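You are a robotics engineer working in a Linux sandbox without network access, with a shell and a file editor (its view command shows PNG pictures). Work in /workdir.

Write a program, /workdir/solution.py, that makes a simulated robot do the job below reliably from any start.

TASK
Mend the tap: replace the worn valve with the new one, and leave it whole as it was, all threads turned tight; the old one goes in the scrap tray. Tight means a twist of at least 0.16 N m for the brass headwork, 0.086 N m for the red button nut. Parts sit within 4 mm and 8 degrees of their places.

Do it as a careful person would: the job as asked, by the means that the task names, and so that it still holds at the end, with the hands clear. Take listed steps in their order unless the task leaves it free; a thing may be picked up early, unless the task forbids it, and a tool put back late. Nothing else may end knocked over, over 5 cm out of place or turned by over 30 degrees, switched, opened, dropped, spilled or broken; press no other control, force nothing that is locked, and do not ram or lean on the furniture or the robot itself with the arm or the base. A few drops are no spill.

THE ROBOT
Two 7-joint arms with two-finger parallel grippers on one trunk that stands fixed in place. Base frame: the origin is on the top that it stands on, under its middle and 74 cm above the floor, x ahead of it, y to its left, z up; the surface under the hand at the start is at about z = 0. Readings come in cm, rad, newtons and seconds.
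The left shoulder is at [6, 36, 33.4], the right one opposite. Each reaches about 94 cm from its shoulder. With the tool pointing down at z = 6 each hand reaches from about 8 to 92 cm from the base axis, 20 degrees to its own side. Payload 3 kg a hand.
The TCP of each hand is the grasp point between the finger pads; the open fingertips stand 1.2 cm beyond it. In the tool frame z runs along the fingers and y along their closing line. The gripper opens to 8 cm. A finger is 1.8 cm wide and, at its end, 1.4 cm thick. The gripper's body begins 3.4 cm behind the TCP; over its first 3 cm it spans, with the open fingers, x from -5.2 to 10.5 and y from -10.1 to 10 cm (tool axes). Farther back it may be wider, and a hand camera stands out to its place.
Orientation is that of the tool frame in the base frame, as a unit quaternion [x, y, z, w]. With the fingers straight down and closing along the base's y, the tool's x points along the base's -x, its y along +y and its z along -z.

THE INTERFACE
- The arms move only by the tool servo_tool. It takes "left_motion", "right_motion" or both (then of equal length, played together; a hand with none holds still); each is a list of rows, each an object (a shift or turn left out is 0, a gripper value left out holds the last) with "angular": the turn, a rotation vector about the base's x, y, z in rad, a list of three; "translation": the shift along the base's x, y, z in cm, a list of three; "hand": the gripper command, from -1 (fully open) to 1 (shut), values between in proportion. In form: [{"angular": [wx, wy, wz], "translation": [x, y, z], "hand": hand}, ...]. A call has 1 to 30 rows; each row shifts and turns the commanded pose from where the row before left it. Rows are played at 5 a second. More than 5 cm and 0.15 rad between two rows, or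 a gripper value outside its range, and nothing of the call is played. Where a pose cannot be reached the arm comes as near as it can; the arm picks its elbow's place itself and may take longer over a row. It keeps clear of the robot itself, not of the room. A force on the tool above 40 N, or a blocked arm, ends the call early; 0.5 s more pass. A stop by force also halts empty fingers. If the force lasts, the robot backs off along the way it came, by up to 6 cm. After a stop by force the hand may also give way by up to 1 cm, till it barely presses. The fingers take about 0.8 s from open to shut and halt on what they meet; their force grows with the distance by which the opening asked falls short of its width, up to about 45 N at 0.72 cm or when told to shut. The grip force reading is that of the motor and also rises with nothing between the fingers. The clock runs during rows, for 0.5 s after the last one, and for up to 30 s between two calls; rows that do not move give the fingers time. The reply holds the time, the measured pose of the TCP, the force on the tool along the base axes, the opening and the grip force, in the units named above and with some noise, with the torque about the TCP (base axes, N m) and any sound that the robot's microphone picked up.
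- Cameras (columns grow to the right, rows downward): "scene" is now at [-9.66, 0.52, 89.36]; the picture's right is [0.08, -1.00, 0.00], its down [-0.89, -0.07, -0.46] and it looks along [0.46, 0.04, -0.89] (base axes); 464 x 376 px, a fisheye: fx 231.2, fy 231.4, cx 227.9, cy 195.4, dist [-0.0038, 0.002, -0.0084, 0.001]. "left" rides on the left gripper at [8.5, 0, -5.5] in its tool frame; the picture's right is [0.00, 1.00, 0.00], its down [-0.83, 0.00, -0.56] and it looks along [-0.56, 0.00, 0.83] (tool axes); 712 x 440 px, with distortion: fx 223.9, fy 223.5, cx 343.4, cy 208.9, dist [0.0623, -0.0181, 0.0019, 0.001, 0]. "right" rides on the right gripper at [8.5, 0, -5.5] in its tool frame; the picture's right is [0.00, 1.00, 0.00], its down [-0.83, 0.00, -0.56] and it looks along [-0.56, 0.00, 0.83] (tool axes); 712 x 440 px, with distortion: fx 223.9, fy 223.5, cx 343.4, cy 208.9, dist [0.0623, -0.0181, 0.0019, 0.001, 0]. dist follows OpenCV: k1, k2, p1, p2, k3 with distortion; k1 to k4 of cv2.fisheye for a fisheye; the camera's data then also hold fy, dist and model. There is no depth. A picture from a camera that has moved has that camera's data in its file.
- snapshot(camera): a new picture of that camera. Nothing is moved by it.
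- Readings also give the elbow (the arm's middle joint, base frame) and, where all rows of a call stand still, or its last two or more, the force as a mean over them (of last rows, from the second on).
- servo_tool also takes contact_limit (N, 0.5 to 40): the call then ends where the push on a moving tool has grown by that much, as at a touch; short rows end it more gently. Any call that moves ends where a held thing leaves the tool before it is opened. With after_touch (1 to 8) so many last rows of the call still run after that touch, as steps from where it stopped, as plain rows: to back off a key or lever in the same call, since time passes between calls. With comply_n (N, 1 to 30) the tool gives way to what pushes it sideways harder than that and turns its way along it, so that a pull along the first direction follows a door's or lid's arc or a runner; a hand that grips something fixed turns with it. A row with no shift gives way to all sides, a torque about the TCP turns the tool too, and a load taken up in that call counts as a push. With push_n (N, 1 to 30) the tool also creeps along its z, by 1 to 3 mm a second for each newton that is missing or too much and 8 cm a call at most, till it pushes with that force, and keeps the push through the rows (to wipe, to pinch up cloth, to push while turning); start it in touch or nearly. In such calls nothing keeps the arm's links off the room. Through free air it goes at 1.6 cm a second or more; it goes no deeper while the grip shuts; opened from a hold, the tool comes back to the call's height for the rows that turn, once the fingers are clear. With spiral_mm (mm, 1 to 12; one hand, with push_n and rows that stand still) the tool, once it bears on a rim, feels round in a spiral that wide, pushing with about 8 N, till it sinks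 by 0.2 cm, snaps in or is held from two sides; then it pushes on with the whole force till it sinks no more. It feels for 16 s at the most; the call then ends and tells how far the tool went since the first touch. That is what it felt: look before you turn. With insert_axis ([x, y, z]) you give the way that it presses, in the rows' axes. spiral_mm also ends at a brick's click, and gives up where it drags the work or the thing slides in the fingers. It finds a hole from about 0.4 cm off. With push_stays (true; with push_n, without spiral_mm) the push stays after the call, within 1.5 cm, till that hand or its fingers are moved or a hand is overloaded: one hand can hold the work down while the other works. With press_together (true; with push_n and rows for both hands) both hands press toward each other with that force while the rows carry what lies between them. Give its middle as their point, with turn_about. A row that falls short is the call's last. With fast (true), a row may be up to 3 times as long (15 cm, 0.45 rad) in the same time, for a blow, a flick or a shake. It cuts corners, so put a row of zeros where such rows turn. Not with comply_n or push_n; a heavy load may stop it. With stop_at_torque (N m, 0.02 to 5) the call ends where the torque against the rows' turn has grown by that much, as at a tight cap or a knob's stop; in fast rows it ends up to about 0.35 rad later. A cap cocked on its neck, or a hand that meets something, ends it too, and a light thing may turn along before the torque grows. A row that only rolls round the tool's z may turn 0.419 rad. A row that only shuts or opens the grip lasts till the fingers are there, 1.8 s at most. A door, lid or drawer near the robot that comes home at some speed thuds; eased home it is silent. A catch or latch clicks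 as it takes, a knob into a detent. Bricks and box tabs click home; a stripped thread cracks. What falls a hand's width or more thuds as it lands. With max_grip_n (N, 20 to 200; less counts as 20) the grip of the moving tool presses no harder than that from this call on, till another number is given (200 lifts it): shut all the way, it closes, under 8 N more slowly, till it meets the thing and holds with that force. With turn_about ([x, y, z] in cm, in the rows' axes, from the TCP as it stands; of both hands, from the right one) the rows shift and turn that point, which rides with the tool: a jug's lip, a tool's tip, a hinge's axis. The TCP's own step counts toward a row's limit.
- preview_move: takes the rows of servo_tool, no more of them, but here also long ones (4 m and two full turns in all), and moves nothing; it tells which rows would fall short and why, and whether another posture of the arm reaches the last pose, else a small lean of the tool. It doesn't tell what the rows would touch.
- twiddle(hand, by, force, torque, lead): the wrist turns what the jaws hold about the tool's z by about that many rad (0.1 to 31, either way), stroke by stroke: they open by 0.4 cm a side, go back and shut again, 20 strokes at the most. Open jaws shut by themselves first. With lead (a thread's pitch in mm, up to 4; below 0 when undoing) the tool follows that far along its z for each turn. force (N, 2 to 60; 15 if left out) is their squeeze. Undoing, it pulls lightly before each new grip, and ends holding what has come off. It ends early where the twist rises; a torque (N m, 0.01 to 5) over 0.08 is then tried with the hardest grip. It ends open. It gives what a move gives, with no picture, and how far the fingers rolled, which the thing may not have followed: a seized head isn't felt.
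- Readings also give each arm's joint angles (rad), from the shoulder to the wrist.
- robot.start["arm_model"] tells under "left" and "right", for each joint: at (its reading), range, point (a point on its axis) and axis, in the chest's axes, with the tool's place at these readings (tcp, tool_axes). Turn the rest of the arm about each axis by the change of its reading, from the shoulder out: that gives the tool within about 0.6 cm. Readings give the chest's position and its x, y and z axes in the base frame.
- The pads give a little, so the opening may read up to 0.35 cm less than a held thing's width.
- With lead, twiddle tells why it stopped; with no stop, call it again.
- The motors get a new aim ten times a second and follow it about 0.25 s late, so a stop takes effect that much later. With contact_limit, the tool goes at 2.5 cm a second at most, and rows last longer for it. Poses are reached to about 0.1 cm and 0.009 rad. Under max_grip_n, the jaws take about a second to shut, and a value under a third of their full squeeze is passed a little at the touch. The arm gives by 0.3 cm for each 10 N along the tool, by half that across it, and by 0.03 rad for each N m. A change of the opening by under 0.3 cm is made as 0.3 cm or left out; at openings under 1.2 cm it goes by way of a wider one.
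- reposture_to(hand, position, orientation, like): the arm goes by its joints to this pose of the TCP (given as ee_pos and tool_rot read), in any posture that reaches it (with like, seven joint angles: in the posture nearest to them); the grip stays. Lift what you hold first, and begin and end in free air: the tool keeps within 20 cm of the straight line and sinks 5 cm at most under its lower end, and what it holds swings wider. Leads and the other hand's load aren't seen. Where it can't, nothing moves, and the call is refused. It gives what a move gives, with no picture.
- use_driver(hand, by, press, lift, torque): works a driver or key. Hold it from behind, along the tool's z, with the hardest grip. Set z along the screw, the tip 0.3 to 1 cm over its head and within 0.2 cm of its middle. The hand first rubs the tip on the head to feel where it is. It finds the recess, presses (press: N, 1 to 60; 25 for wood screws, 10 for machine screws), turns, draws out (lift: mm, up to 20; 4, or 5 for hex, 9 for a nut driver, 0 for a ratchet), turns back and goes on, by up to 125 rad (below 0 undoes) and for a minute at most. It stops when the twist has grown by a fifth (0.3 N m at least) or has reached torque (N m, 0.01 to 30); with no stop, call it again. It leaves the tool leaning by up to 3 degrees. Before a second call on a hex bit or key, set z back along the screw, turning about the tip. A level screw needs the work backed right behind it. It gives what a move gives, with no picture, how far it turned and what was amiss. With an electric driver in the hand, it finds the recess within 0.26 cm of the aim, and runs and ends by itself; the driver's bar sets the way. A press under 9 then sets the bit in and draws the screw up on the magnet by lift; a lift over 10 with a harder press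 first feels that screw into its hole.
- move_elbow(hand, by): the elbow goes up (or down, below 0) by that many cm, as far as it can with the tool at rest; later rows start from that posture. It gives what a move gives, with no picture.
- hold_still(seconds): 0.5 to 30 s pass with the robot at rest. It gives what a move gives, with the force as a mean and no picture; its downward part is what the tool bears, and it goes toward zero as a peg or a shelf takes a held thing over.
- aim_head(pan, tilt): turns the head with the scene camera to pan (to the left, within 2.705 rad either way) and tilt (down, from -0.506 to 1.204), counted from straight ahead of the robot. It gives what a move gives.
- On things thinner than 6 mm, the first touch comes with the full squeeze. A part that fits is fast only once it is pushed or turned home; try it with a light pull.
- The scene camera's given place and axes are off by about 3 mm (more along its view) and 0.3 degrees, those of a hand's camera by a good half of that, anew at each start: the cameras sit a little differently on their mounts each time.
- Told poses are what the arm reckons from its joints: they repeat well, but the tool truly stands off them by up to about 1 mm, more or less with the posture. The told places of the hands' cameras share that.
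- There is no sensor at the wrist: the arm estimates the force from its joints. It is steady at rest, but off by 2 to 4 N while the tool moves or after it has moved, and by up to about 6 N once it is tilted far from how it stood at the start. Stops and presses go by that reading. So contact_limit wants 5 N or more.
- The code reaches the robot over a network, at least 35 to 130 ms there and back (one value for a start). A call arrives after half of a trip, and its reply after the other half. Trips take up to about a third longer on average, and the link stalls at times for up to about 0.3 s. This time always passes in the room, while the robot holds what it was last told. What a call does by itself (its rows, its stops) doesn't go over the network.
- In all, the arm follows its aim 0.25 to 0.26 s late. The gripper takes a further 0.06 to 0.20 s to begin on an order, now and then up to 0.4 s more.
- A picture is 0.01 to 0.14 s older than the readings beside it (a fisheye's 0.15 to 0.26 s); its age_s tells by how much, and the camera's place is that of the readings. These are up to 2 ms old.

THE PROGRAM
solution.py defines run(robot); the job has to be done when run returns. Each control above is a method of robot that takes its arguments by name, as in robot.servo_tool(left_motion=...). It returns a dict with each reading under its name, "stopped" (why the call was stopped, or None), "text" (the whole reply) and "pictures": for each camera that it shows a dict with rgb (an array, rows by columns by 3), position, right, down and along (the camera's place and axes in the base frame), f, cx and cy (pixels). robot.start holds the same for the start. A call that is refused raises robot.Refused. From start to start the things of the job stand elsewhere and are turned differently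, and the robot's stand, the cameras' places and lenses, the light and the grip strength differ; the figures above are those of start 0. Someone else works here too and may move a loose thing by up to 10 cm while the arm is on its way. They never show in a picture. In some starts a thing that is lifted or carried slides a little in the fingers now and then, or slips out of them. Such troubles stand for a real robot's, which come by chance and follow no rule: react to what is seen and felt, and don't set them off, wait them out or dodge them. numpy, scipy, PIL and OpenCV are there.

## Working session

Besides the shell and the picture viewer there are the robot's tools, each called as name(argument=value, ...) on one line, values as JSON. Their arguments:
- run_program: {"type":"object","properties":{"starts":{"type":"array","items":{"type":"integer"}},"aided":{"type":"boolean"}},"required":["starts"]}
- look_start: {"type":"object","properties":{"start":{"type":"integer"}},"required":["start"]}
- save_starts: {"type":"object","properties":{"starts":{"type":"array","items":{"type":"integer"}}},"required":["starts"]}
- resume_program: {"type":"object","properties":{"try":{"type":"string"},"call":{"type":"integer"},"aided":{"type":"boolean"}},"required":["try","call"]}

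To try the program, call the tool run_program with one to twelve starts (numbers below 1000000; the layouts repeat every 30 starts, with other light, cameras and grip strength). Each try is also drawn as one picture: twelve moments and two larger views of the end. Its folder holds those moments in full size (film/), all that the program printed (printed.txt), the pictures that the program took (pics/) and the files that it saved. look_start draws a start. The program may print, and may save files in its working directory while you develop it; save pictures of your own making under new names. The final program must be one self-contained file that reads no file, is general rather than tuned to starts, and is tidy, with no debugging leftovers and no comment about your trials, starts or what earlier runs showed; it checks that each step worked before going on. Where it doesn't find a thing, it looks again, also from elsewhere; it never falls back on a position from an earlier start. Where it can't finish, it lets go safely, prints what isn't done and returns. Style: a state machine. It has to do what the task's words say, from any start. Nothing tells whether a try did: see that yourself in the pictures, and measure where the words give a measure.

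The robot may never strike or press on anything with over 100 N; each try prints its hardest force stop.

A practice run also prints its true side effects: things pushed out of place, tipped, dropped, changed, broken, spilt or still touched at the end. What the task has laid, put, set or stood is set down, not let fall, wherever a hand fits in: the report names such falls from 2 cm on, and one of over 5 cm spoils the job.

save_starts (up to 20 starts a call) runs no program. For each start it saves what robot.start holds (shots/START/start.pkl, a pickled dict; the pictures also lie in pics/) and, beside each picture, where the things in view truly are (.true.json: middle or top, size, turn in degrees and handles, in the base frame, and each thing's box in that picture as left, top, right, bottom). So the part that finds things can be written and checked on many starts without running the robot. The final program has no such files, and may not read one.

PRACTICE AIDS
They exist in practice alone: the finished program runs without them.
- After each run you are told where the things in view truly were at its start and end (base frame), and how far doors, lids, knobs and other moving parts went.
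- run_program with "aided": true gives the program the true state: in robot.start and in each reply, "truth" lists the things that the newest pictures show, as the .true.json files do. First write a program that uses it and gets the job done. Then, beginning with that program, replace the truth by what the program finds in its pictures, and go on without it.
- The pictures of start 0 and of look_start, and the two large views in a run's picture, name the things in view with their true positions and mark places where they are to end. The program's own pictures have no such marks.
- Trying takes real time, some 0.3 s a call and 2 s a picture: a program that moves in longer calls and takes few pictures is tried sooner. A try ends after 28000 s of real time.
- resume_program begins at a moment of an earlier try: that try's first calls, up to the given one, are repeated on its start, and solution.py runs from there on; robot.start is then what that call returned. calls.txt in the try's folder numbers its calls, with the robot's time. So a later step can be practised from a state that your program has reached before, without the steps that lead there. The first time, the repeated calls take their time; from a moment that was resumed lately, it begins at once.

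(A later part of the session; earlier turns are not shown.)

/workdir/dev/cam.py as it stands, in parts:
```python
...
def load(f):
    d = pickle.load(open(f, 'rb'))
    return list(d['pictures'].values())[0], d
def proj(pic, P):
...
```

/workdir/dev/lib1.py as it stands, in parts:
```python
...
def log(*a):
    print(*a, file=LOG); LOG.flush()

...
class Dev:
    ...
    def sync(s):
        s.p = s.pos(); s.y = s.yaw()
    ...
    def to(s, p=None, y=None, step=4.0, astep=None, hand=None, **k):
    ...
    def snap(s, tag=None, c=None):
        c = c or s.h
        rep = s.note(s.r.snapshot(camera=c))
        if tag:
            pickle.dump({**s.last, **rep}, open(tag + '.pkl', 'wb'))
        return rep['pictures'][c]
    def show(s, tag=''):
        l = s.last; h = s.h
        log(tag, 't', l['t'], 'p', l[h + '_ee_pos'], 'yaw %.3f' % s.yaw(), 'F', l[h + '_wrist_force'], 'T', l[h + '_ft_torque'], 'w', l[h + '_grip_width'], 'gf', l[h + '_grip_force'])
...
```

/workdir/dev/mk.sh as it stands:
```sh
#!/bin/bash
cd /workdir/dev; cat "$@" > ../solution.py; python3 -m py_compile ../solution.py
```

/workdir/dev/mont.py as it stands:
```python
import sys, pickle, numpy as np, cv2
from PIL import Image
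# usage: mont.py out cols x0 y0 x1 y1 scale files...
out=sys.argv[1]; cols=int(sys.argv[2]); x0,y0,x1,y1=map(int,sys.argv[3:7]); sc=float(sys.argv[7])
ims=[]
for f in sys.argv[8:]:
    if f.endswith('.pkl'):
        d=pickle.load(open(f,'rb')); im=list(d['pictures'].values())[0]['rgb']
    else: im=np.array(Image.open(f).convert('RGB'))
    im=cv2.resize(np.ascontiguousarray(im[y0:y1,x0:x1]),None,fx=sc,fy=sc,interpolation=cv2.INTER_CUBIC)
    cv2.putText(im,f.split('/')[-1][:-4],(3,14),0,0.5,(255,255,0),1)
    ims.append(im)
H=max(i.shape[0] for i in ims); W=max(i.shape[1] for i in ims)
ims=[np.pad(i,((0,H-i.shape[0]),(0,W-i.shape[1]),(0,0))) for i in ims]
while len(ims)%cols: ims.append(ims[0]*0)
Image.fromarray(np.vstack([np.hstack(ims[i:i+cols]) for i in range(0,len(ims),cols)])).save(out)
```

```bash
cd /workdir; ls runs/017_start2 runs/017_start2/film | head -40; python3 - <<'E'
import pickle,numpy as np
d=pickle.load(open('shots/2/start.pkl','rb'))
for k in ('left','right'):
    m=d['arm_model'][k]
    print(k, m if not isinstance(m,dict) else {a:b for a,b in m.items()})
print([ (s,np.round(pickle.load(open(f'shots/{s}/start.pkl','rb'))['left_ee_pos']).tolist()) for s in range(30)])
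E
```

```text
runs/017_start2:
calls.txt
film
film.png
log.txt
pics
printed.txt
solution.py

runs/017_start2/film:
00_0s.png
01_0s.png
02_5s.png
03_5s.png
04_5s.png
05_10s.png
06_10s.png
07_16s.png
08_16s.png
09_16s.png
10_21s.png
11_21s.png
left {'at': [-0.00419, -0.58922, -0.00576, 2.56755, -0.00297, 1.16239, -0.00768], 'range': [[-2.86234, 2.86234], [-1.72788, 1.72788], [-2.86234, 2.86234], [0.10472, 3.03687], [-2.86234, 2.86234], [-0.57596, 3.12414], [-3.64774, 2.07694]], 'point': [[6.0, 36.0, 0.0], [6.0, 36.0, 0.0], [-11.56, 35.93, 26.28], [-4.7, 36.0, 30.86], [33.82, 36.32, 23.21], [33.82, 36.32, 23.21], [42.63, 36.39, 12.52]], 'axis': [[0.0, 0.0, -1.0], [-0.0042, 1.0, 0.0], [0.5557, 0.0023, -0.8314], [-0.0089, 1.0, -0.0032], [-0.9181, -0.0069, 0.3964], [-0.0078, 1.0, -0.0005], [-0.0009, 0.0005, 1.0]], 'slides': [False, False, False, False, False, False, False], 'tcp': [42.64, 36.38, 2.52], 'tool_axes': [[-1.0, 0.0, -0.0009], [0.0, 1.0, -0.0005], [0.0009, -0.0005, -1.0]]}
right {'at': [0.53634, -0.12566, 0.08221, 2.05321, 0.01082, 1.21283, 0.61436], 'range': [[-2.86234, 2.86234], [-1.72788, 1.72788], [-2.86234, 2.86234], [0.10472, 3.03687], [-2.86234, 2.86234], [-0.57596, 3.12414], [-3.64774, 2.07694]], 'point': [[6.0, -36.0, 0.0], [6.0, -36.0, 0.0], [2.59, -38.02, 31.35], [9.26, -33.27, 32.39], [40.97, -10.81, 26.69], [40.97, -10.81, 26.69], [48.17, -5.73, 16.0]], 'axis': [[0.0, 0.0, 1.0], [-0.511, 0.8596, 0.0], [-0.1078, -0.0641, 0.9921], [-0.5793, 0.815, -0.0103], [0.7658, 0.5399, -0.3495], [-0.5763, 0.8173, -0.0002], [0.0008, 0.0004, -1.0]], 'slides': [False, False, False, False, False, False, False], 'tcp': [48.18, -5.73, 6.0], 'tool_axes': [[-1.0, 0.0002, -0.0008], [0.0002, 1.0, 0.0004], [0.0008, 0.0004, -1.0]]}
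[(0, [48.0, 32.0, 40.0]), (1, [47.0, 44.0, 35.0]), (2, [43.0, 36.0, 36.0]), (3, [41.0, 33.0, 38.0]), (4, [50.0, 35.0, 34.0]), (5, [44.0, 46.0, 44.0]), (6, [40.0, 42.0, 36.0]), (7, [41.0, 53.0, 37.0]), (8, [45.0, 50.0, 36.0]), (9, [40.0, 45.0, 39.0]), (10, [60.0, 33.0, 34.0]), (11, [44.0, 49.0, 34.0]), (12, [52.0, 45.0, 40.0]), (13, [39.0, 53.0, 39.0]), (14, [43.0, 52.0, 34.0]), (15, [43.0, 33.0, 44.0]), (16, [50.0, 29.0, 41.0]), (17, [42.0, 42.0, 37.0]), (18, [53.0, 36.0, 43.0]), (19, [61.0, 25.0, 40.0]), (20, [50.0, 37.0, 39.0]), (21, [50.0, 31.0, 42.0]), (22, [45.0, 33.0, 44.0]), (23, [56.0, 1.0, 43.0]), (24, [50.0, 24.0, 35.0]), (25, [62.0, 27.0, 39.0]), (26, [44.0, 35.0, 37.0]), (27, [58.0, 38.0, 34.0]), (28, [45.0, 51.0, 40.0]), (29, [45.0, 32.0, 38.0])]
```

View /workdir/runs/017_start2/film.png

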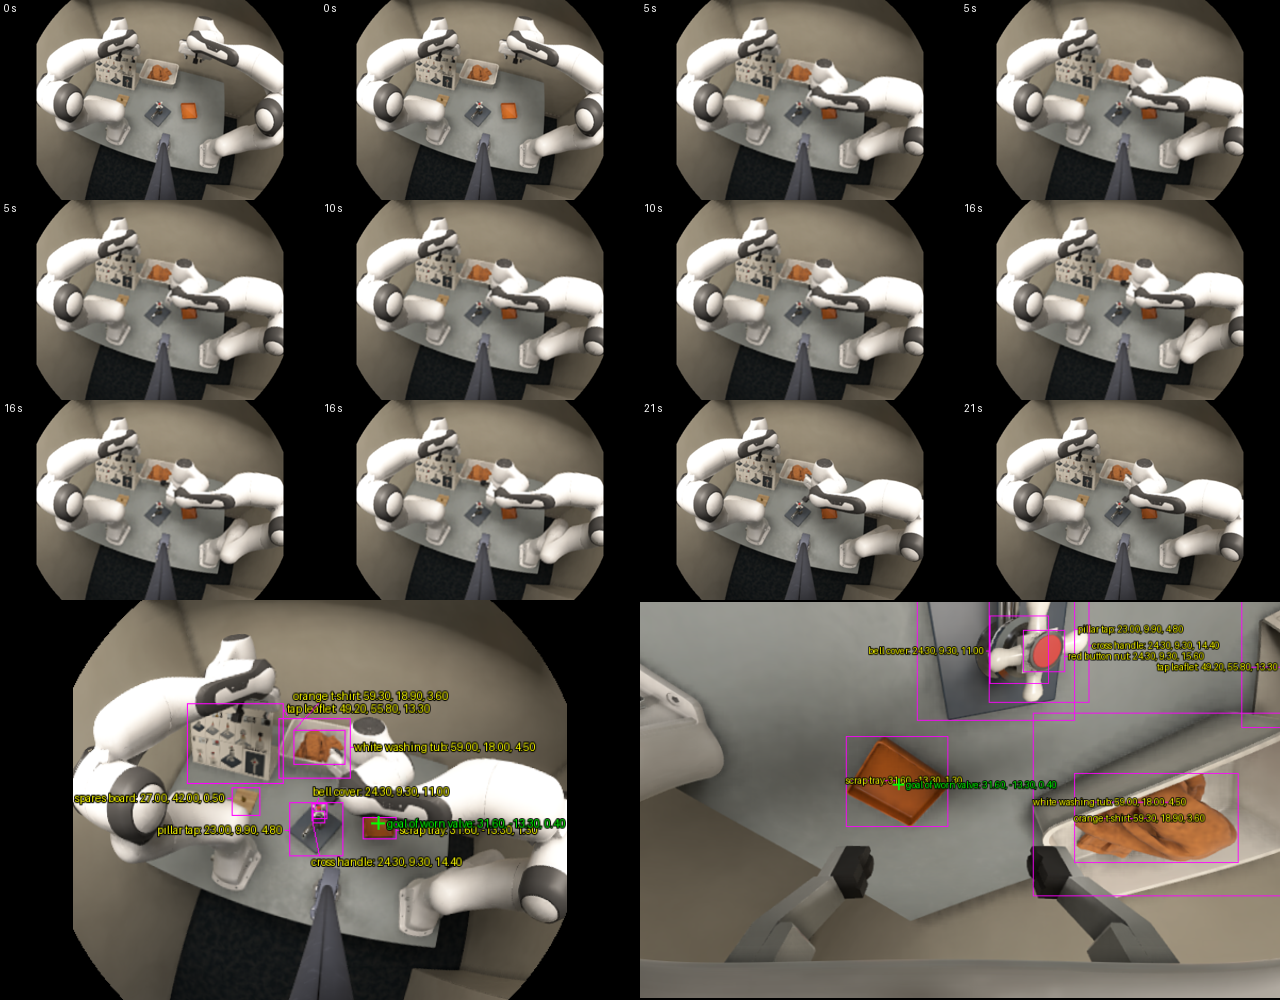

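```bash
cd /workdir/dev; cat > e15.py <<'E'
def ori(yaw, tilt):
    return Rot.from_euler('z', yaw) * Rot.from_euler('y', -tilt) * Rot.from_quat([0, 1, 0, 0])
def run(robot):
    L = Dev(robot, 'left'); L.to([L.p[0], L.p[1], 55]); L.to([42, 50, 62], 0.3); L.show('left')
    d = Dev(robot); d.last = L.last; d.sync()
    d.to([30, 5, 35], 0.0); d.to([26, 12, 22], 1.5); d.show('r')
    d.snap('s', 'scene')
    yaws = [0, 0.4, 0.8, 1.57, 2.4, 2.8, 3.14, 3.5]
    for P in [(22, 32), (22, 37), (22, 42), (27, 32), (27, 42), (32, 42), (19, 30), (25, 47)]:
        out = []
        for tilt in (0, -0.3, 0.3):
            s = ''
            for y in yaws:
                R0 = ori(d.y, 0)
                rows = [dict(angular=[0, 0, y - d.y]), dict(translation=[P[0] - d.p[0], P[1] - d.p[1], -6], angular=(ori(y, tilt) * ori(y, 0).inv()).as_rotvec().tolist()), dict(translation=[0, 0, -12.4])]
                t = robot.preview_move(right_motion=rows)['text']
                s += 'O' if 'every row' in t else 'a' if 'other arm' in t else 's' if 'stretched' in t else 'j'
            out.append(s)
        log(P, out)
E
./mk.sh lib1.py e15.py
```

```text
(no output)
```

run_program(starts=[14], aided=true)

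```text
start 14: the program ran to its end; ended at 24 s after 197 calls; force stops 0; side effects: none; picture: runs/018_start14/film.png
truly, at the start (base frame, cm): pillar tap middle [27.9, 20.2, 4.8], turned -66.0 degrees; bell cover middle [29.3, 20.8, 11.0], turned -66.0 degrees; black spindle collar middle [29.3, 20.8, 13.1], turned -66.0 degrees; cross handle middle [29.3, 20.8, 14.4], turned -66.0 degrees; red button nut middle [29.3, 20.8, 15.6], turned -66.0 degrees; scrap top [23.1, -11.4, 0.4], turned -102.0 degrees; tap leaflet middle [42.5, 58.7, 13.3], turned -91.0 degrees; spares board middle [22.0, 42.0, 0.5], turned -90.0 degrees; orange t-shirt middle [54.3, 18.9, 3.6], its own corners (two of the hem, then the upper outer ends) [[46.4, 18.5, 0.5], [53.6, 19.3, 0.5], [59.2, 9.1, 0.5], [48.8, 26.6, 0.5]], the middle of its top edge [62.7, 16.6, 0.9], 21% lying open; white washing tub middle [54.0, 18.0, 4.5], turned -90.0 degrees
truly, at the end (base frame, cm): pillar tap middle [27.9, 20.2, 4.8], turned -66.0 degrees; new valve middle [22.0, 42.0, 2.6], turned -90.0 degrees; bell cover middle [29.3, 20.8, 11.0], turned -66.0 degrees; black spindle collar middle [29.3, 20.8, 13.1], turned -66.0 degrees; cross handle middle [29.3, 20.8, 14.4], turned -66.0 degrees; red button nut middle [29.3, 20.8, 15.6], turned -66.0 degrees; scrap top [23.1, -11.4, 0.4], turned -102.0 degrees; scrap tray middle [23.1, -11.4, 1.3], turned -102.0 degrees; orange t-shirt middle [54.3, 18.9, 3.6], its own corners (two of the hem, then the upper outer ends) [[46.4, 18.5, 0.5], [53.6, 19.3, 0.5], [59.2, 9.1, 0.5], [48.8, 26.6, 0.5]], the middle of its top edge [62.7, 16.6, 0.9], 21% lying open; white washing tub middle [54.0, 18.0, 4.5], turned -90.0 degrees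; spares board middle [22.0, 42.0, 0.5], turned -90.0 degrees
```

```bash
cd /workdir; cut -c1-200 runs/018_start14/log.txt; python3 dev/mont.py /tmp/m.png 1 0 0 464 376 2 runs/018_start14/s.pkl
```

```text
left t 3.1 p [41.92, 50.0, 62.01] yaw 0.307 F [-2.4, 2.9, 1.8] T [-0.2, -0.18, 0.0] w 8.0 gf 0.1
r t 7.7 p [25.98, 12.04, 22.01] yaw 1.499 F [-0.6, 0.1, 1.3] T [-0.07, -0.11, 0.18] w 8.0 gf 0.1
(22, 32) ['aaaaaaaa', 'jjaaaaaa', 'aaajOOOO']
(22, 37) ['aaaaaaaa', 'aaaaaaaa', 'aaaaOOOa']
(22, 42) ['aaaaaaaa', 'aaaaaaaa', 'aaaaaaaa']
(27, 32) ['OOOOOOOO', 'OOOaaaaa', 'aaOOOOOO']
(27, 42) ['aaaaaaaa', 'sssaaaaa', 'aaaaOsss']
(32, 42) ['ssssssss', 'ssssaaaa', 'aaOOOsss']
(19, 30) ['aaaaaaaa', 'aaaaaaaa', 'aaaajOjj']
(25, 47) ['aaaaaaaa', 'sssaaaaa', 'aaaaasss']
```

View /tmp/m.png

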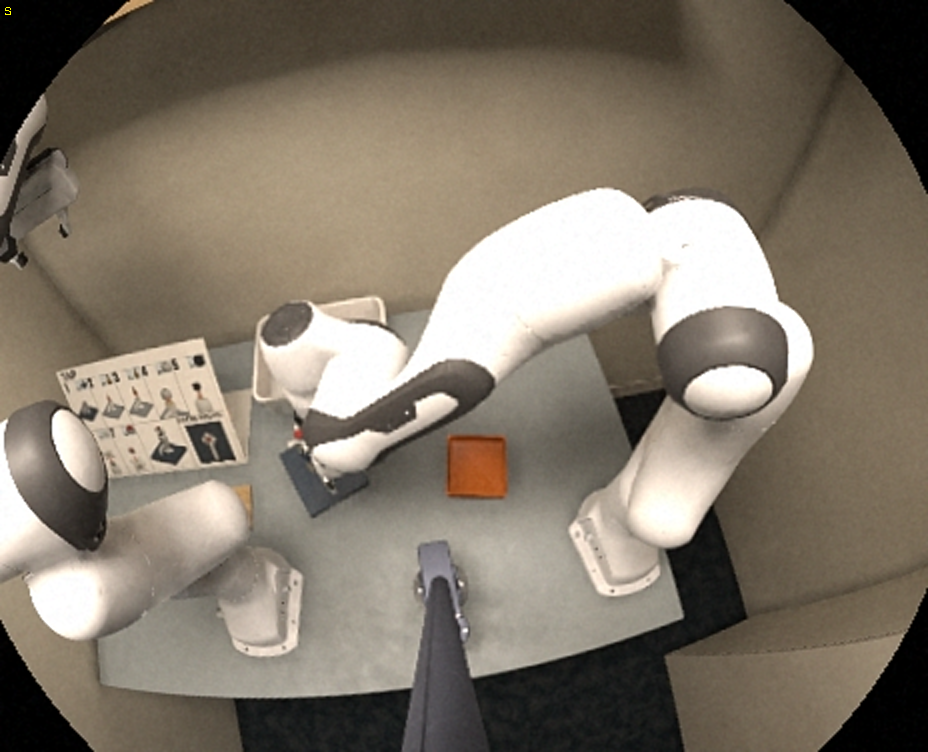

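```bash
cd /workdir/dev; python3 - <<'E'
import sys; sys.path.insert(0,'.')
from cam import *
from scipy.optimize import fsolve
pic,d=load('../runs/018_start14/s.pkl')
for uv,z in [((204,340),26.5),((57,373),26.5),((247,462),0),((590,336),0),((683,617),0),((100,684),0)]:
    print(uv,np.round(fsolve(lambda p: proj(pic,[p[0],p[1],z])-np.array(uv)/2,[30,20]),1))
E
cat > e16.py <<'E'
def ori(yaw, tilt):
    return Rot.from_euler('z', yaw) * Rot.from_euler('y', -tilt) * Rot.from_quat([0, 1, 0, 0])
def scan(robot, d, pts, yaws, tilts):
    log(d.h, 'yaws', yaws, 'tilts', tilts)
    for P in pts:
        out = []
        for tilt in tilts:
            s = ''
            for y in yaws:
                rows = [dict(angular=[0, 0, y - d.y]), dict(translation=[P[0] - d.p[0], P[1] - d.p[1], 12 - d.p[2]], angular=(ori(y, tilt) * ori(y, 0).inv()).as_rotvec().tolist()), dict(translation=[0, 0, -8.4])]
                t = robot.preview_move(**{d.h + '_motion': rows})['text']
                s += 'O' if 'every row' in t else 'P' if 'another posture' in t else 'a' if 'other arm' in t else 's' if 'stretched' in t else 'b' if 'body' in t else 'j'
            out.append(s)
        log(P, out)
def run(robot):
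    L = Dev(robot, 'left'); L.to([L.p[0], L.p[1], 42]); L.to([36, 36, 38], 0.0); L.show('left')
    scan(robot, L, [(22, 32), (22, 37), (22, 42), (27, 37), (27, 42), (32, 37)], [-3.14, -2.6, -0.5, 0, 0.5], [-0.8, -0.6, -0.4, -0.2, 0, 0.4, 0.6])
    L.to([42, 30, 70], 0.0); L.show('left'); log(L.last['left_joint angles'])
    d = Dev(robot); d.last = L.last; d.sync()
    d.to([30, 5, 35], 0.0); d.to([30, 20, 22], 2.5); d.show('r')
    scan(robot, d, [(22, 32), (22, 37), (22, 42), (27, 42), (32, 42)], [2.0, 2.2, 2.4, 2.6, 2.8, 3.0, 3.2], [0.15, 0.3, 0.45, 0.6, 0.8])
E
./mk.sh lib1.py e16.py
```

```text
(204, 340) [46.  37.2]
(57, 373) [46.9 78.5]
(247, 462) [31.9 38.2]
(590, 336) [ 50.9 -46.3]
(683, 617) [-18.4 -46. ]
(100, 684) [-18.8  81.8]
```

run_program(starts=[14], aided=true)

```text
start 14: the program ran to its end; ended at 44 s after 390 calls; force stops 0; side effects: none; picture: runs/019_start14/film.png
truly, at the start (base frame, cm): pillar tap middle [27.9, 20.2, 4.8], turned -66.0 degrees; bell cover middle [29.3, 20.8, 11.0], turned -66.0 degrees; black spindle collar middle [29.3, 20.8, 13.1], turned -66.0 degrees; cross handle middle [29.3, 20.8, 14.4], turned -66.0 degrees; red button nut middle [29.3, 20.8, 15.6], turned -66.0 degrees; scrap top [23.1, -11.4, 0.4], turned -102.0 degrees; tap leaflet middle [42.5, 58.7, 13.3], turned -91.0 degrees; spares board middle [22.0, 42.0, 0.5], turned -90.0 degrees; orange t-shirt middle [54.3, 18.9, 3.6], its own corners (two of the hem, then the upper outer ends) [[46.4, 18.5, 0.5], [53.6, 19.3, 0.5], [59.2, 9.1, 0.5], [48.8, 26.6, 0.5]], the middle of its top edge [62.7, 16.6, 0.9], 21% lying open; white washing tub middle [54.0, 18.0, 4.5], turned -90.0 degrees
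truly, at the end (base frame, cm): pillar tap middle [27.9, 20.2, 4.8], turned -66.0 degrees; new valve middle [22.0, 42.0, 2.6], turned -90.0 degrees; bell cover middle [29.3, 20.8, 11.0], turned -66.0 degrees; black spindle collar middle [29.3, 20.8, 13.1], turned -66.0 degrees; cross handle middle [29.3, 20.8, 14.4], turned -66.0 degrees; red button nut middle [29.3, 20.8, 15.6], turned -66.0 degrees; scrap top [23.1, -11.4, 0.4], turned -102.0 degrees; orange t-shirt middle [54.3, 18.9, 3.6], its own corners (two of the hem, then the upper outer ends) [[46.4, 18.5, 0.5], [53.6, 19.3, 0.5], [59.2, 9.1, 0.5], [48.8, 26.6, 0.5]], the middle of its top edge [62.7, 16.6, 0.9], 21% lying open; white washing tub middle [54.0, 18.0, 4.5], turned -90.0 degrees; spares board middle [22.0, 42.0, 0.5], turned -90.0 degrees; thread stand leaflet middle [59.4, 15.5, 101.3], turned -90.0 degrees; scrap tray middle [23.1, -11.4, 1.3], turned -102.0 degrees; tap leaflet middle [42.5, 58.7, 13.3], turned -91.0 degrees
```

```bash
cd /workdir; cut -c1-200 runs/019_start14/log.txt
```

```text
left t 2.8 p [35.95, 36.05, 37.98] yaw -0.000 F [-1.6, 2.4, 1.7] T [-0.09, -0.07, 0.01] w 8.0 gf 0.1
left yaws [-3.14, -2.6, -0.5, 0, 0.5] tilts [-0.8, -0.6, -0.4, -0.2, 0, 0.4, 0.6]
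(22, 32) ['jjOOO', 'jjOOO', 'jjbbP', 'jjbbb', 'PPbbb', 'PPbjb', 'OOjjb']
(22, 37) ['jjOOO', 'jjPOO', 'jjbbb', 'jjbbj', 'PPbbj', 'PPbbb', 'OOjbb']
(22, 42) ['jjOOO', 'jjPOO', 'jjPPb', 'PjPbb', 'PPbbj', 'PPbbj', 'OObjb']
(27, 37) ['jjOOO', 'jjOOO', 'jPOOO', 'PPPPP', 'PPPbP', 'OOPbb', 'OOPbb']
(27, 42) ['jjOOO', 'jjOOO', 'PPOOO', 'PPPPO', 'PPPPP', 'OOPjj', 'OOPbj']
(32, 37) ['jPOOO', 'bPOOO', 'PPOOO', 'PPOOO', 'PPPPP', 'OOPPP', 'OOPbP']
left t 23.0 p [41.97, 30.02, 69.95] yaw -0.000 F [0.2, 1.7, -1.3] T [-0.2, -0.05, -0.07] w 8.0 gf 0.0
[-0.274, -0.367, 0.284, 1.443, 0.112, 2.046, 0.044]
r t 29.1 p [29.96, 19.91, 22.05] yaw 2.503 F [0.0, 1.0, -0.7] T [-0.23, -0.01, 0.0] w 8.0 gf 0.0
right yaws [2.0, 2.2, 2.4, 2.6, 2.8, 3.0, 3.2] tilts [0.15, 0.3, 0.45, 0.6, 0.8]
(22, 32) ['bOOOOOO', 'OOOOOOO', 'OOOOOOO', 'OOOOOOO', 'OOOOOOO']
(22, 37) ['aaaPPPP', 'bbOOOOO', 'bbOOOOO', 'bbOOOOO', 'bOOOOOs']
(22, 42) ['aaaaPPa', 'aabOOOs', 'bbbOOss', 'bbOOOss', 'bbOOOss']
(27, 42) ['OOOOsss', 'OOOOsss', 'OOOOsss', 'OOOOsss', 'OOOOsss']
(32, 42) ['Ossssss', 'OOOssss', 'OOOssss', 'OOOssss', 'OOOssss']
```

```bash
cd /workdir/dev; python3 - <<'E'
s=open('e16.py').read()
s=s[:s.index('def run')]+'''def run(robot):
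    L = Dev(robot, 'left'); L.to([L.p[0], L.p[1], 46]); L.to([38, 50, 46], 0.0); L.show('left'); log(L.last['left_joint angles'], L.last['left_elbow'])
    d = Dev(robot); d.last = L.last; d.sync()
    d.to([30, 5, 35], 0.0); d.to([30, 15, 24], 0.0); d.show('r')
    pts = [(22, 32), (22, 37), (22, 42), (27, 37), (27, 42), (32, 42), (19, 38)]
    scan(robot, d, pts, [-0.6, -0.4, -0.2, 0, 0.3, 0.6], [0, -0.2, -0.35, -0.5, -0.65])
    try:
        r = robot.reposture_to(hand='left', position=[38, 50, 46], orientation=[0, 1, 0, 0], like=[0.5, -0.7, -0.8, 2.3, -0.4, 1.3, 0.0])
        log(r['left_joint angles'], r['left_elbow'], r['t'])
    except robot.Refused as e: log(e)
    scan(robot, d, pts, [-0.6, -0.4, -0.2, 0, 0.3, 0.6], [0, -0.2, -0.35, -0.5, -0.65])
    d.snap('s', 'scene')
'''
open('e17.py','w').write(s)
E
./mk.sh lib1.py e17.py
```

```text
(no output)
```

run_program(starts=[14])

```text
start 14: the program ran to its end; ended at 44 s after 426 calls; force stops 0; side effects: none; picture: runs/020_start14/film.png
truly, at the start (base frame, cm): pillar tap middle [27.9, 20.2, 4.8], turned -66.0 degrees; bell cover middle [29.3, 20.8, 11.0], turned -66.0 degrees; black spindle collar middle [29.3, 20.8, 13.1], turned -66.0 degrees; cross handle middle [29.3, 20.8, 14.4], turned -66.0 degrees; red button nut middle [29.3, 20.8, 15.6], turned -66.0 degrees; scrap top [23.1, -11.4, 0.4], turned -102.0 degrees; tap leaflet middle [42.5, 58.7, 13.3], turned -91.0 degrees; spares board middle [22.0, 42.0, 0.5], turned -90.0 degrees; orange t-shirt middle [54.3, 18.9, 3.6], its own corners (two of the hem, then the upper outer ends) [[46.4, 18.5, 0.5], [53.6, 19.3, 0.5], [59.2, 9.1, 0.5], [48.8, 26.6, 0.5]], the middle of its top edge [62.7, 16.6, 0.9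], 21% lying open; white washing tub middle [54.0, 18.0, 4.5], turned -90.0 degrees
truly, at the end (base frame, cm): pillar tap middle [27.9, 20.2, 4.8], turned -66.0 degrees; new valve middle [22.0, 42.0, 2.6], turned -90.0 degrees; bell cover middle [29.3, 20.8, 11.0], turned -66.0 degrees; black spindle collar middle [29.3, 20.8, 13.1], turned -66.0 degrees; cross handle middle [29.3, 20.8, 14.4], turned -66.0 degrees; red button nut middle [29.3, 20.8, 15.6], turned -66.0 degrees; scrap top [23.1, -11.4, 0.4], turned -102.0 degrees; orange t-shirt middle [54.3, 18.9, 3.6], its own corners (two of the hem, then the upper outer ends) [[46.4, 18.5, 0.5], [53.6, 19.3, 0.5], [59.2, 9.1, 0.5], [48.8, 26.6, 0.5]], the middle of its top edge [62.7, 16.6, 0.9], 21% lying open; white washing tub middle [54.0, 18.0, 4.5], turned -90.0 degrees; scrap tray middle [23.1, -11.4, 1.3], turned -102.0 degrees; spares board middle [22.0, 42.0, 0.5], turned -90.0 degrees; tap leaflet middle [42.5, 58.7, 13.3], turned -91.0 degrees
```

```bash
cd /workdir; cut -c1-200 runs/020_start14/log.txt
```

```text
left t 2.4 p [37.94, 50.0, 45.97] yaw -0.000 F [-0.6, 2.0, -0.3] T [-0.12, 0.02, 0.0] w 8.0 gf 0.1
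[-0.391, -0.668, -0.016, 2.367, -0.01, 1.442, -0.403] [-6.19, 31.09, 63.3]
r t 5.7 p [29.94, 15.0, 23.94] yaw 0.000 F [0.3, -0.7, 0.9] T [-0.04, 0.02, 0.03] w 8.0 gf 0.1
right yaws [-0.6, -0.4, -0.2, 0, 0.3, 0.6] tilts [0, -0.2, -0.35, -0.5, -0.65]
(22, 32) ['aaaaaa', 'abbbba', 'bbbbbO', 'bbbbOO', 'OOOOOs']
(22, 37) ['aaaaaa', 'aaaaaa', 'abbbbb', 'Obbbbs', 'OOOOss']
(22, 42) ['aaaaaa', 'aaaaaa', 'POOssa', 'OOOsss', 'OOssss']
(27, 37) ['PPObbO', 'OOOOOO', 'OOOOOs', 'OOOOss', 'OOOsss']
(27, 42) ['aaaaaa', 'OOssss', 'OOssss', 'OOssss', 'Osssss']
(32, 42) ['ssssss', 'ssssss', 'ssssss', 'ssssss', 'Osssss']
(19, 38) ['aaaaaa', 'aaaaaa', 'aaaaaa', 'abaaaa', 'bbbbss']
[0.384, -0.824, -0.548, 2.344, -0.394, 1.539, 0.003] [-9.5, 46.89, 60.01] 25.7
right yaws [-0.6, -0.4, -0.2, 0, 0.3, 0.6] tilts [0, -0.2, -0.35, -0.5, -0.65]
(22, 32) ['aaaabb', 'bbbbbO', 'bbbbbO', 'bbbbOO', 'OOOOOs']
(22, 37) ['aaaaab', 'baaaab', 'bbbbbb', 'Obbbbs', 'OOOOss']
(22, 42) ['aaaaaa', 'aObaaa', 'OOOsss', 'OOOsss', 'OOssss']
(27, 37) ['OOObbO', 'OOOOOO', 'OOOOOs', 'OOOOss', 'OOOsss']
(27, 42) ['aaaaaa', 'OOssss', 'OOssss', 'OOssss', 'Osssss']
(32, 42) ['ssssss', 'ssssss', 'ssssss', 'ssssss', 'Osssss']
(19, 38) ['aaaaaa', 'aaaaaa', 'aaaaaa', 'baaaas', 'bbbbss']
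```

```bash
cd /workdir/dev; cat > arm.py <<'E'
import math
from dataclasses import dataclass

import cv2
import numpy as np
from scipy.optimize import least_squares
from scipy.spatial.transform import Rotation

# ---------------------------------------------------------------------------------------------
# The arm. Lengths are in cm, angles in rad. A tool pose is a position, a yaw about the upright
# (the hand camera trails the TCP along it) and a lean about the closing line (below 0: camera up).
# ---------------------------------------------------------------------------------------------

SHOULDER = {'left': np.array([6.0, 36.0]), 'right': np.array([6.0, -36.0])}
FINGERS_DOWN = Rotation.from_quat([0, 1, 0, 0])
TIP = 1.2


class Trouble(Exception):
    """A step did not work out."""


def wrap(angle, period=2 * math.pi):
    return (angle + period / 2) % period - period / 2


def heading(yaw):
    return np.array([math.cos(yaw), math.sin(yaw)])


def orientation(yaw, lean=0.0):
    return Rotation.from_euler('z', yaw) * Rotation.from_euler('y', -lean) * FINGERS_DOWN


class Arm:
    """Moves one hand, and keeps track of the pose that it was last told."""

    def __init__(self, robot, side, reading):
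        self.robot, self.side, self.reading = robot, side, reading
        self.adopt()

    @property
    def measured(self):
        return np.array(self.reading[self.side + '_ee_pos'], float)

    @property
    def measured_rot(self):
        return Rotation.from_quat(self.reading[self.side + '_tool_rot'])

    @property
    def width(self):
        return float(self.reading[self.side + '_grip_width'])

    @property
    def wrist(self):
        return float(self.reading[self.side + '_joint angles'][6])

    def bearing(self, xy):
        away = np.asarray(xy[:2]) - SHOULDER[self.side]
        return math.atan2(away[1], away[0])

    def measured_yaw(self):
        closing = self.measured_rot.as_matrix()[:, 1]
        rough = self.bearing(self.measured) + (self.wrist if self.side == 'left' else -self.wrist)
        return rough + wrap(math.atan2(-closing[0], closing[1]) - rough)

    def adopt(self):
        """Take the measured pose as the one that was told."""
        self.pos, self.rot, self.yaw = self.measured, self.measured_rot, self.measured_yaw()
        along = self.rot.as_matrix()[:, 2]
        lean = math.atan2(along[:2] @ heading(self.yaw), -along[2])
        self.lean = lean if abs(lean) > 0.04 else 0.0

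    def yaw_range(self, xy):
        """The yaws that the wrist can take with the hand over xy."""
        low, high = (-1.85, 3.35) if self.side == 'right' else (-3.35, 1.85)
        return self.bearing(xy) + low, self.bearing(xy) + high

    def play(self, rows, **options):
        for first in range(0, len(rows), 30):
            self.reading = self.robot.servo_tool(**{self.side + '_motion': rows[first:first + 30]}, **options)
            if self.reading['stopped']:
                return False
        return True

    def rows_to(self, pos, yaw, lean, step, turn_step):
        shift = pos - self.pos
        count = max(1, math.ceil(np.linalg.norm(shift) / step),
                    math.ceil(math.hypot(yaw - self.yaw, lean - self.lean) / turn_step))
        rows, rot = [], self.rot
        for share in np.arange(1, count + 1) / count:
            after = orientation(self.yaw + share * (yaw - self.yaw), self.lean + share * (lean - self.lean))
            rows.append({'translation': (shift / count).tolist(), 'angular': (after * rot.inv()).as_rotvec().tolist()})
            rot = after
        return rows

    def move(self, xy=None, z=None, yaw=None, lean=None, step=3.5, width=None, **options):
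        """Go straight to a pose; what is left out stays. Tells whether nothing stopped the hand."""
        pos = np.append(self.pos[:2] if xy is None else xy[:2], self.pos[2] if z is None else z)
        yaw, lean = self.yaw if yaw is None else yaw, self.lean if lean is None else lean
        rows = self.rows_to(pos, yaw, lean, step, 0.125)
        if width is not None:
            rows[0]['hand'] = float(1 - width / 4)
        if self.play(rows, **options):
            self.pos, self.yaw, self.lean, self.rot = pos, yaw, lean, orientation(yaw, lean)
            return True
        self.adopt()
        return False

    def roll(self, yaw, rise=0.0, **options):
        """Turn the upright tool about its own axis. Tells whether nothing stopped the hand."""
        count = max(1, math.ceil(abs(yaw - self.yaw) / options.pop('step', 0.4)))
        turn = self.rot.as_matrix()[:, 2] * (self.yaw - yaw)
        if self.play([{'translation': [0, 0, rise / count], 'angular': (turn / count).tolist()}] * count, **options):
            self.pos, self.yaw = self.pos + [0, 0, rise], yaw
            self.rot = Rotation.from_rotvec(turn) * self.rot
            if 'push_n' in options:
                self.pos[2] = self.measured[2]
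            return True
        self.adopt()
        return False

    def touch_down(self, z, step=0.15, limit=6.0):
        """Lower the hand to z or till it meets something. Tells whether it met something."""
        xy, rot, yaw, lean = self.pos[:2], self.rot, self.yaw, self.lean
        if self.move(z=z, step=step, contact_limit=limit):
            return False
        self.pos[:2], self.rot, self.yaw, self.lean = xy, rot, yaw, lean
        return True

    def open(self, width):
        self.play([{'hand': float(1 - width / 4)}])

    def shut(self, force):
        self.play([{'hand': 1.0}], max_grip_n=force)
        return self.width

    def reaches(self, poses):
        """Whether the hand can go through these poses (position, yaw, lean) one after the other."""
        rows, pos, yaw, rot = [], self.pos, self.yaw, self.rot
        for to_pos, to_yaw, to_lean in poses:
            count = max(1, math.ceil(abs(to_yaw - yaw) / 1.5))
            for share in np.arange(1, count + 1) / count:
                after = orientation(yaw + share * (to_yaw - yaw), to_lean * share if count > 1 else to_lean)
                rows.append({'translation': ((to_pos - pos) / count).tolist(),
                             'angular': (after * rot.inv()).as_rotvec().tolist()})
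                rot = after
            pos, yaw = to_pos, to_yaw
        return 'every row is in reach' in self.robot.preview_move(**{self.side + '_motion': rows})['text']

E
grep -n "STOPPED" ../runs/01[0-6]*/log.txt | cut -c1-200 | head -8; cat e13.py | head -70
```

```text
../runs/010_start0/log.txt:4:STOPPED stopped in row 3 (right hand): the force on the tool changed by as much as was asked; the 
../runs/010_start0/log.txt:10:STOPPED stopped in row 4 (right hand): the force on the tool changed by as much as was asked; the 
../runs/010_start0/log.txt:16:STOPPED stopped in row 3 (right hand): the force on the tool changed by as much as was asked; the 
../runs/010_start0/log.txt:33:STOPPED stopped in row 11 (right hand): the force on the tool changed by as much as was asked; the
../runs/011_start0/log.txt:3:STOPPED stopped in row 8 (right hand): the force on the tool changed by as much as was asked; the 
../runs/011_start0/log.txt:8:STOPPED stopped in row 16 (right hand): the force on the tool changed by as much as was asked; the
../runs/011_start0/log.txt:15:STOPPED stopped in row 18 (right hand): the force on the tool changed by as much as was asked; the
../runs/011_start0/log.txt:35:STOPPED stopped in row 2 (right hand): the force on the tool changed by as much as was asked; the 
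def run(robot):
    d = Dev(robot)
    c = np.array([22.5, 7.6])
    def tz(tag, snap=False):
        l = d.last
        s = ''
        if snap:
            d.snap(); s = 'head %s handle %s tap %s' % tuple(d.truth[k]['yaw'] for k in ('brass headwork', 'cross handle', 'pillar tap'))
        ex = [ln for ln in l['text'].split('\n') if not ln.startswith(('left', 'right', 'chest', 'head ', 't:', 'stops so'))]
        log(tag, 'cmd %.3f' % d.y, 'lag %.3f' % (d.yaw() - d.y), 'Tz', l['right_ft_torque'][2], s, ex or '')
    def pick(xy, z, y, w, f=25):
        d.z(20); d.to([*xy, 20], y, hand=w); d.z(z + 2); d.z(z, step=1)
        d.grip(0, max_grip_n=f); d.z(20)
    pick([27.9, -9.0], 2.7, 1.2, 3)
    d.to([36, -8, 20]); d.z(2); d.z(1, step=0.1, contact_limit=6); d.grip(3)
    pick([28, -9.0], 1.35, np.radians(101), 5, 200)
    d.to([*c, 20], np.radians(128)); d.z(17); d.z(15.2, step=0.15, contact_limit=6); tz('on', True)
    for i in range(8): d.to(y=d.y + 0.05, astep=0.05); tz('ccw', True)
    for i in range(26): d.to(y=d.y - 0.07, astep=0.04); tz('cw', True)
```

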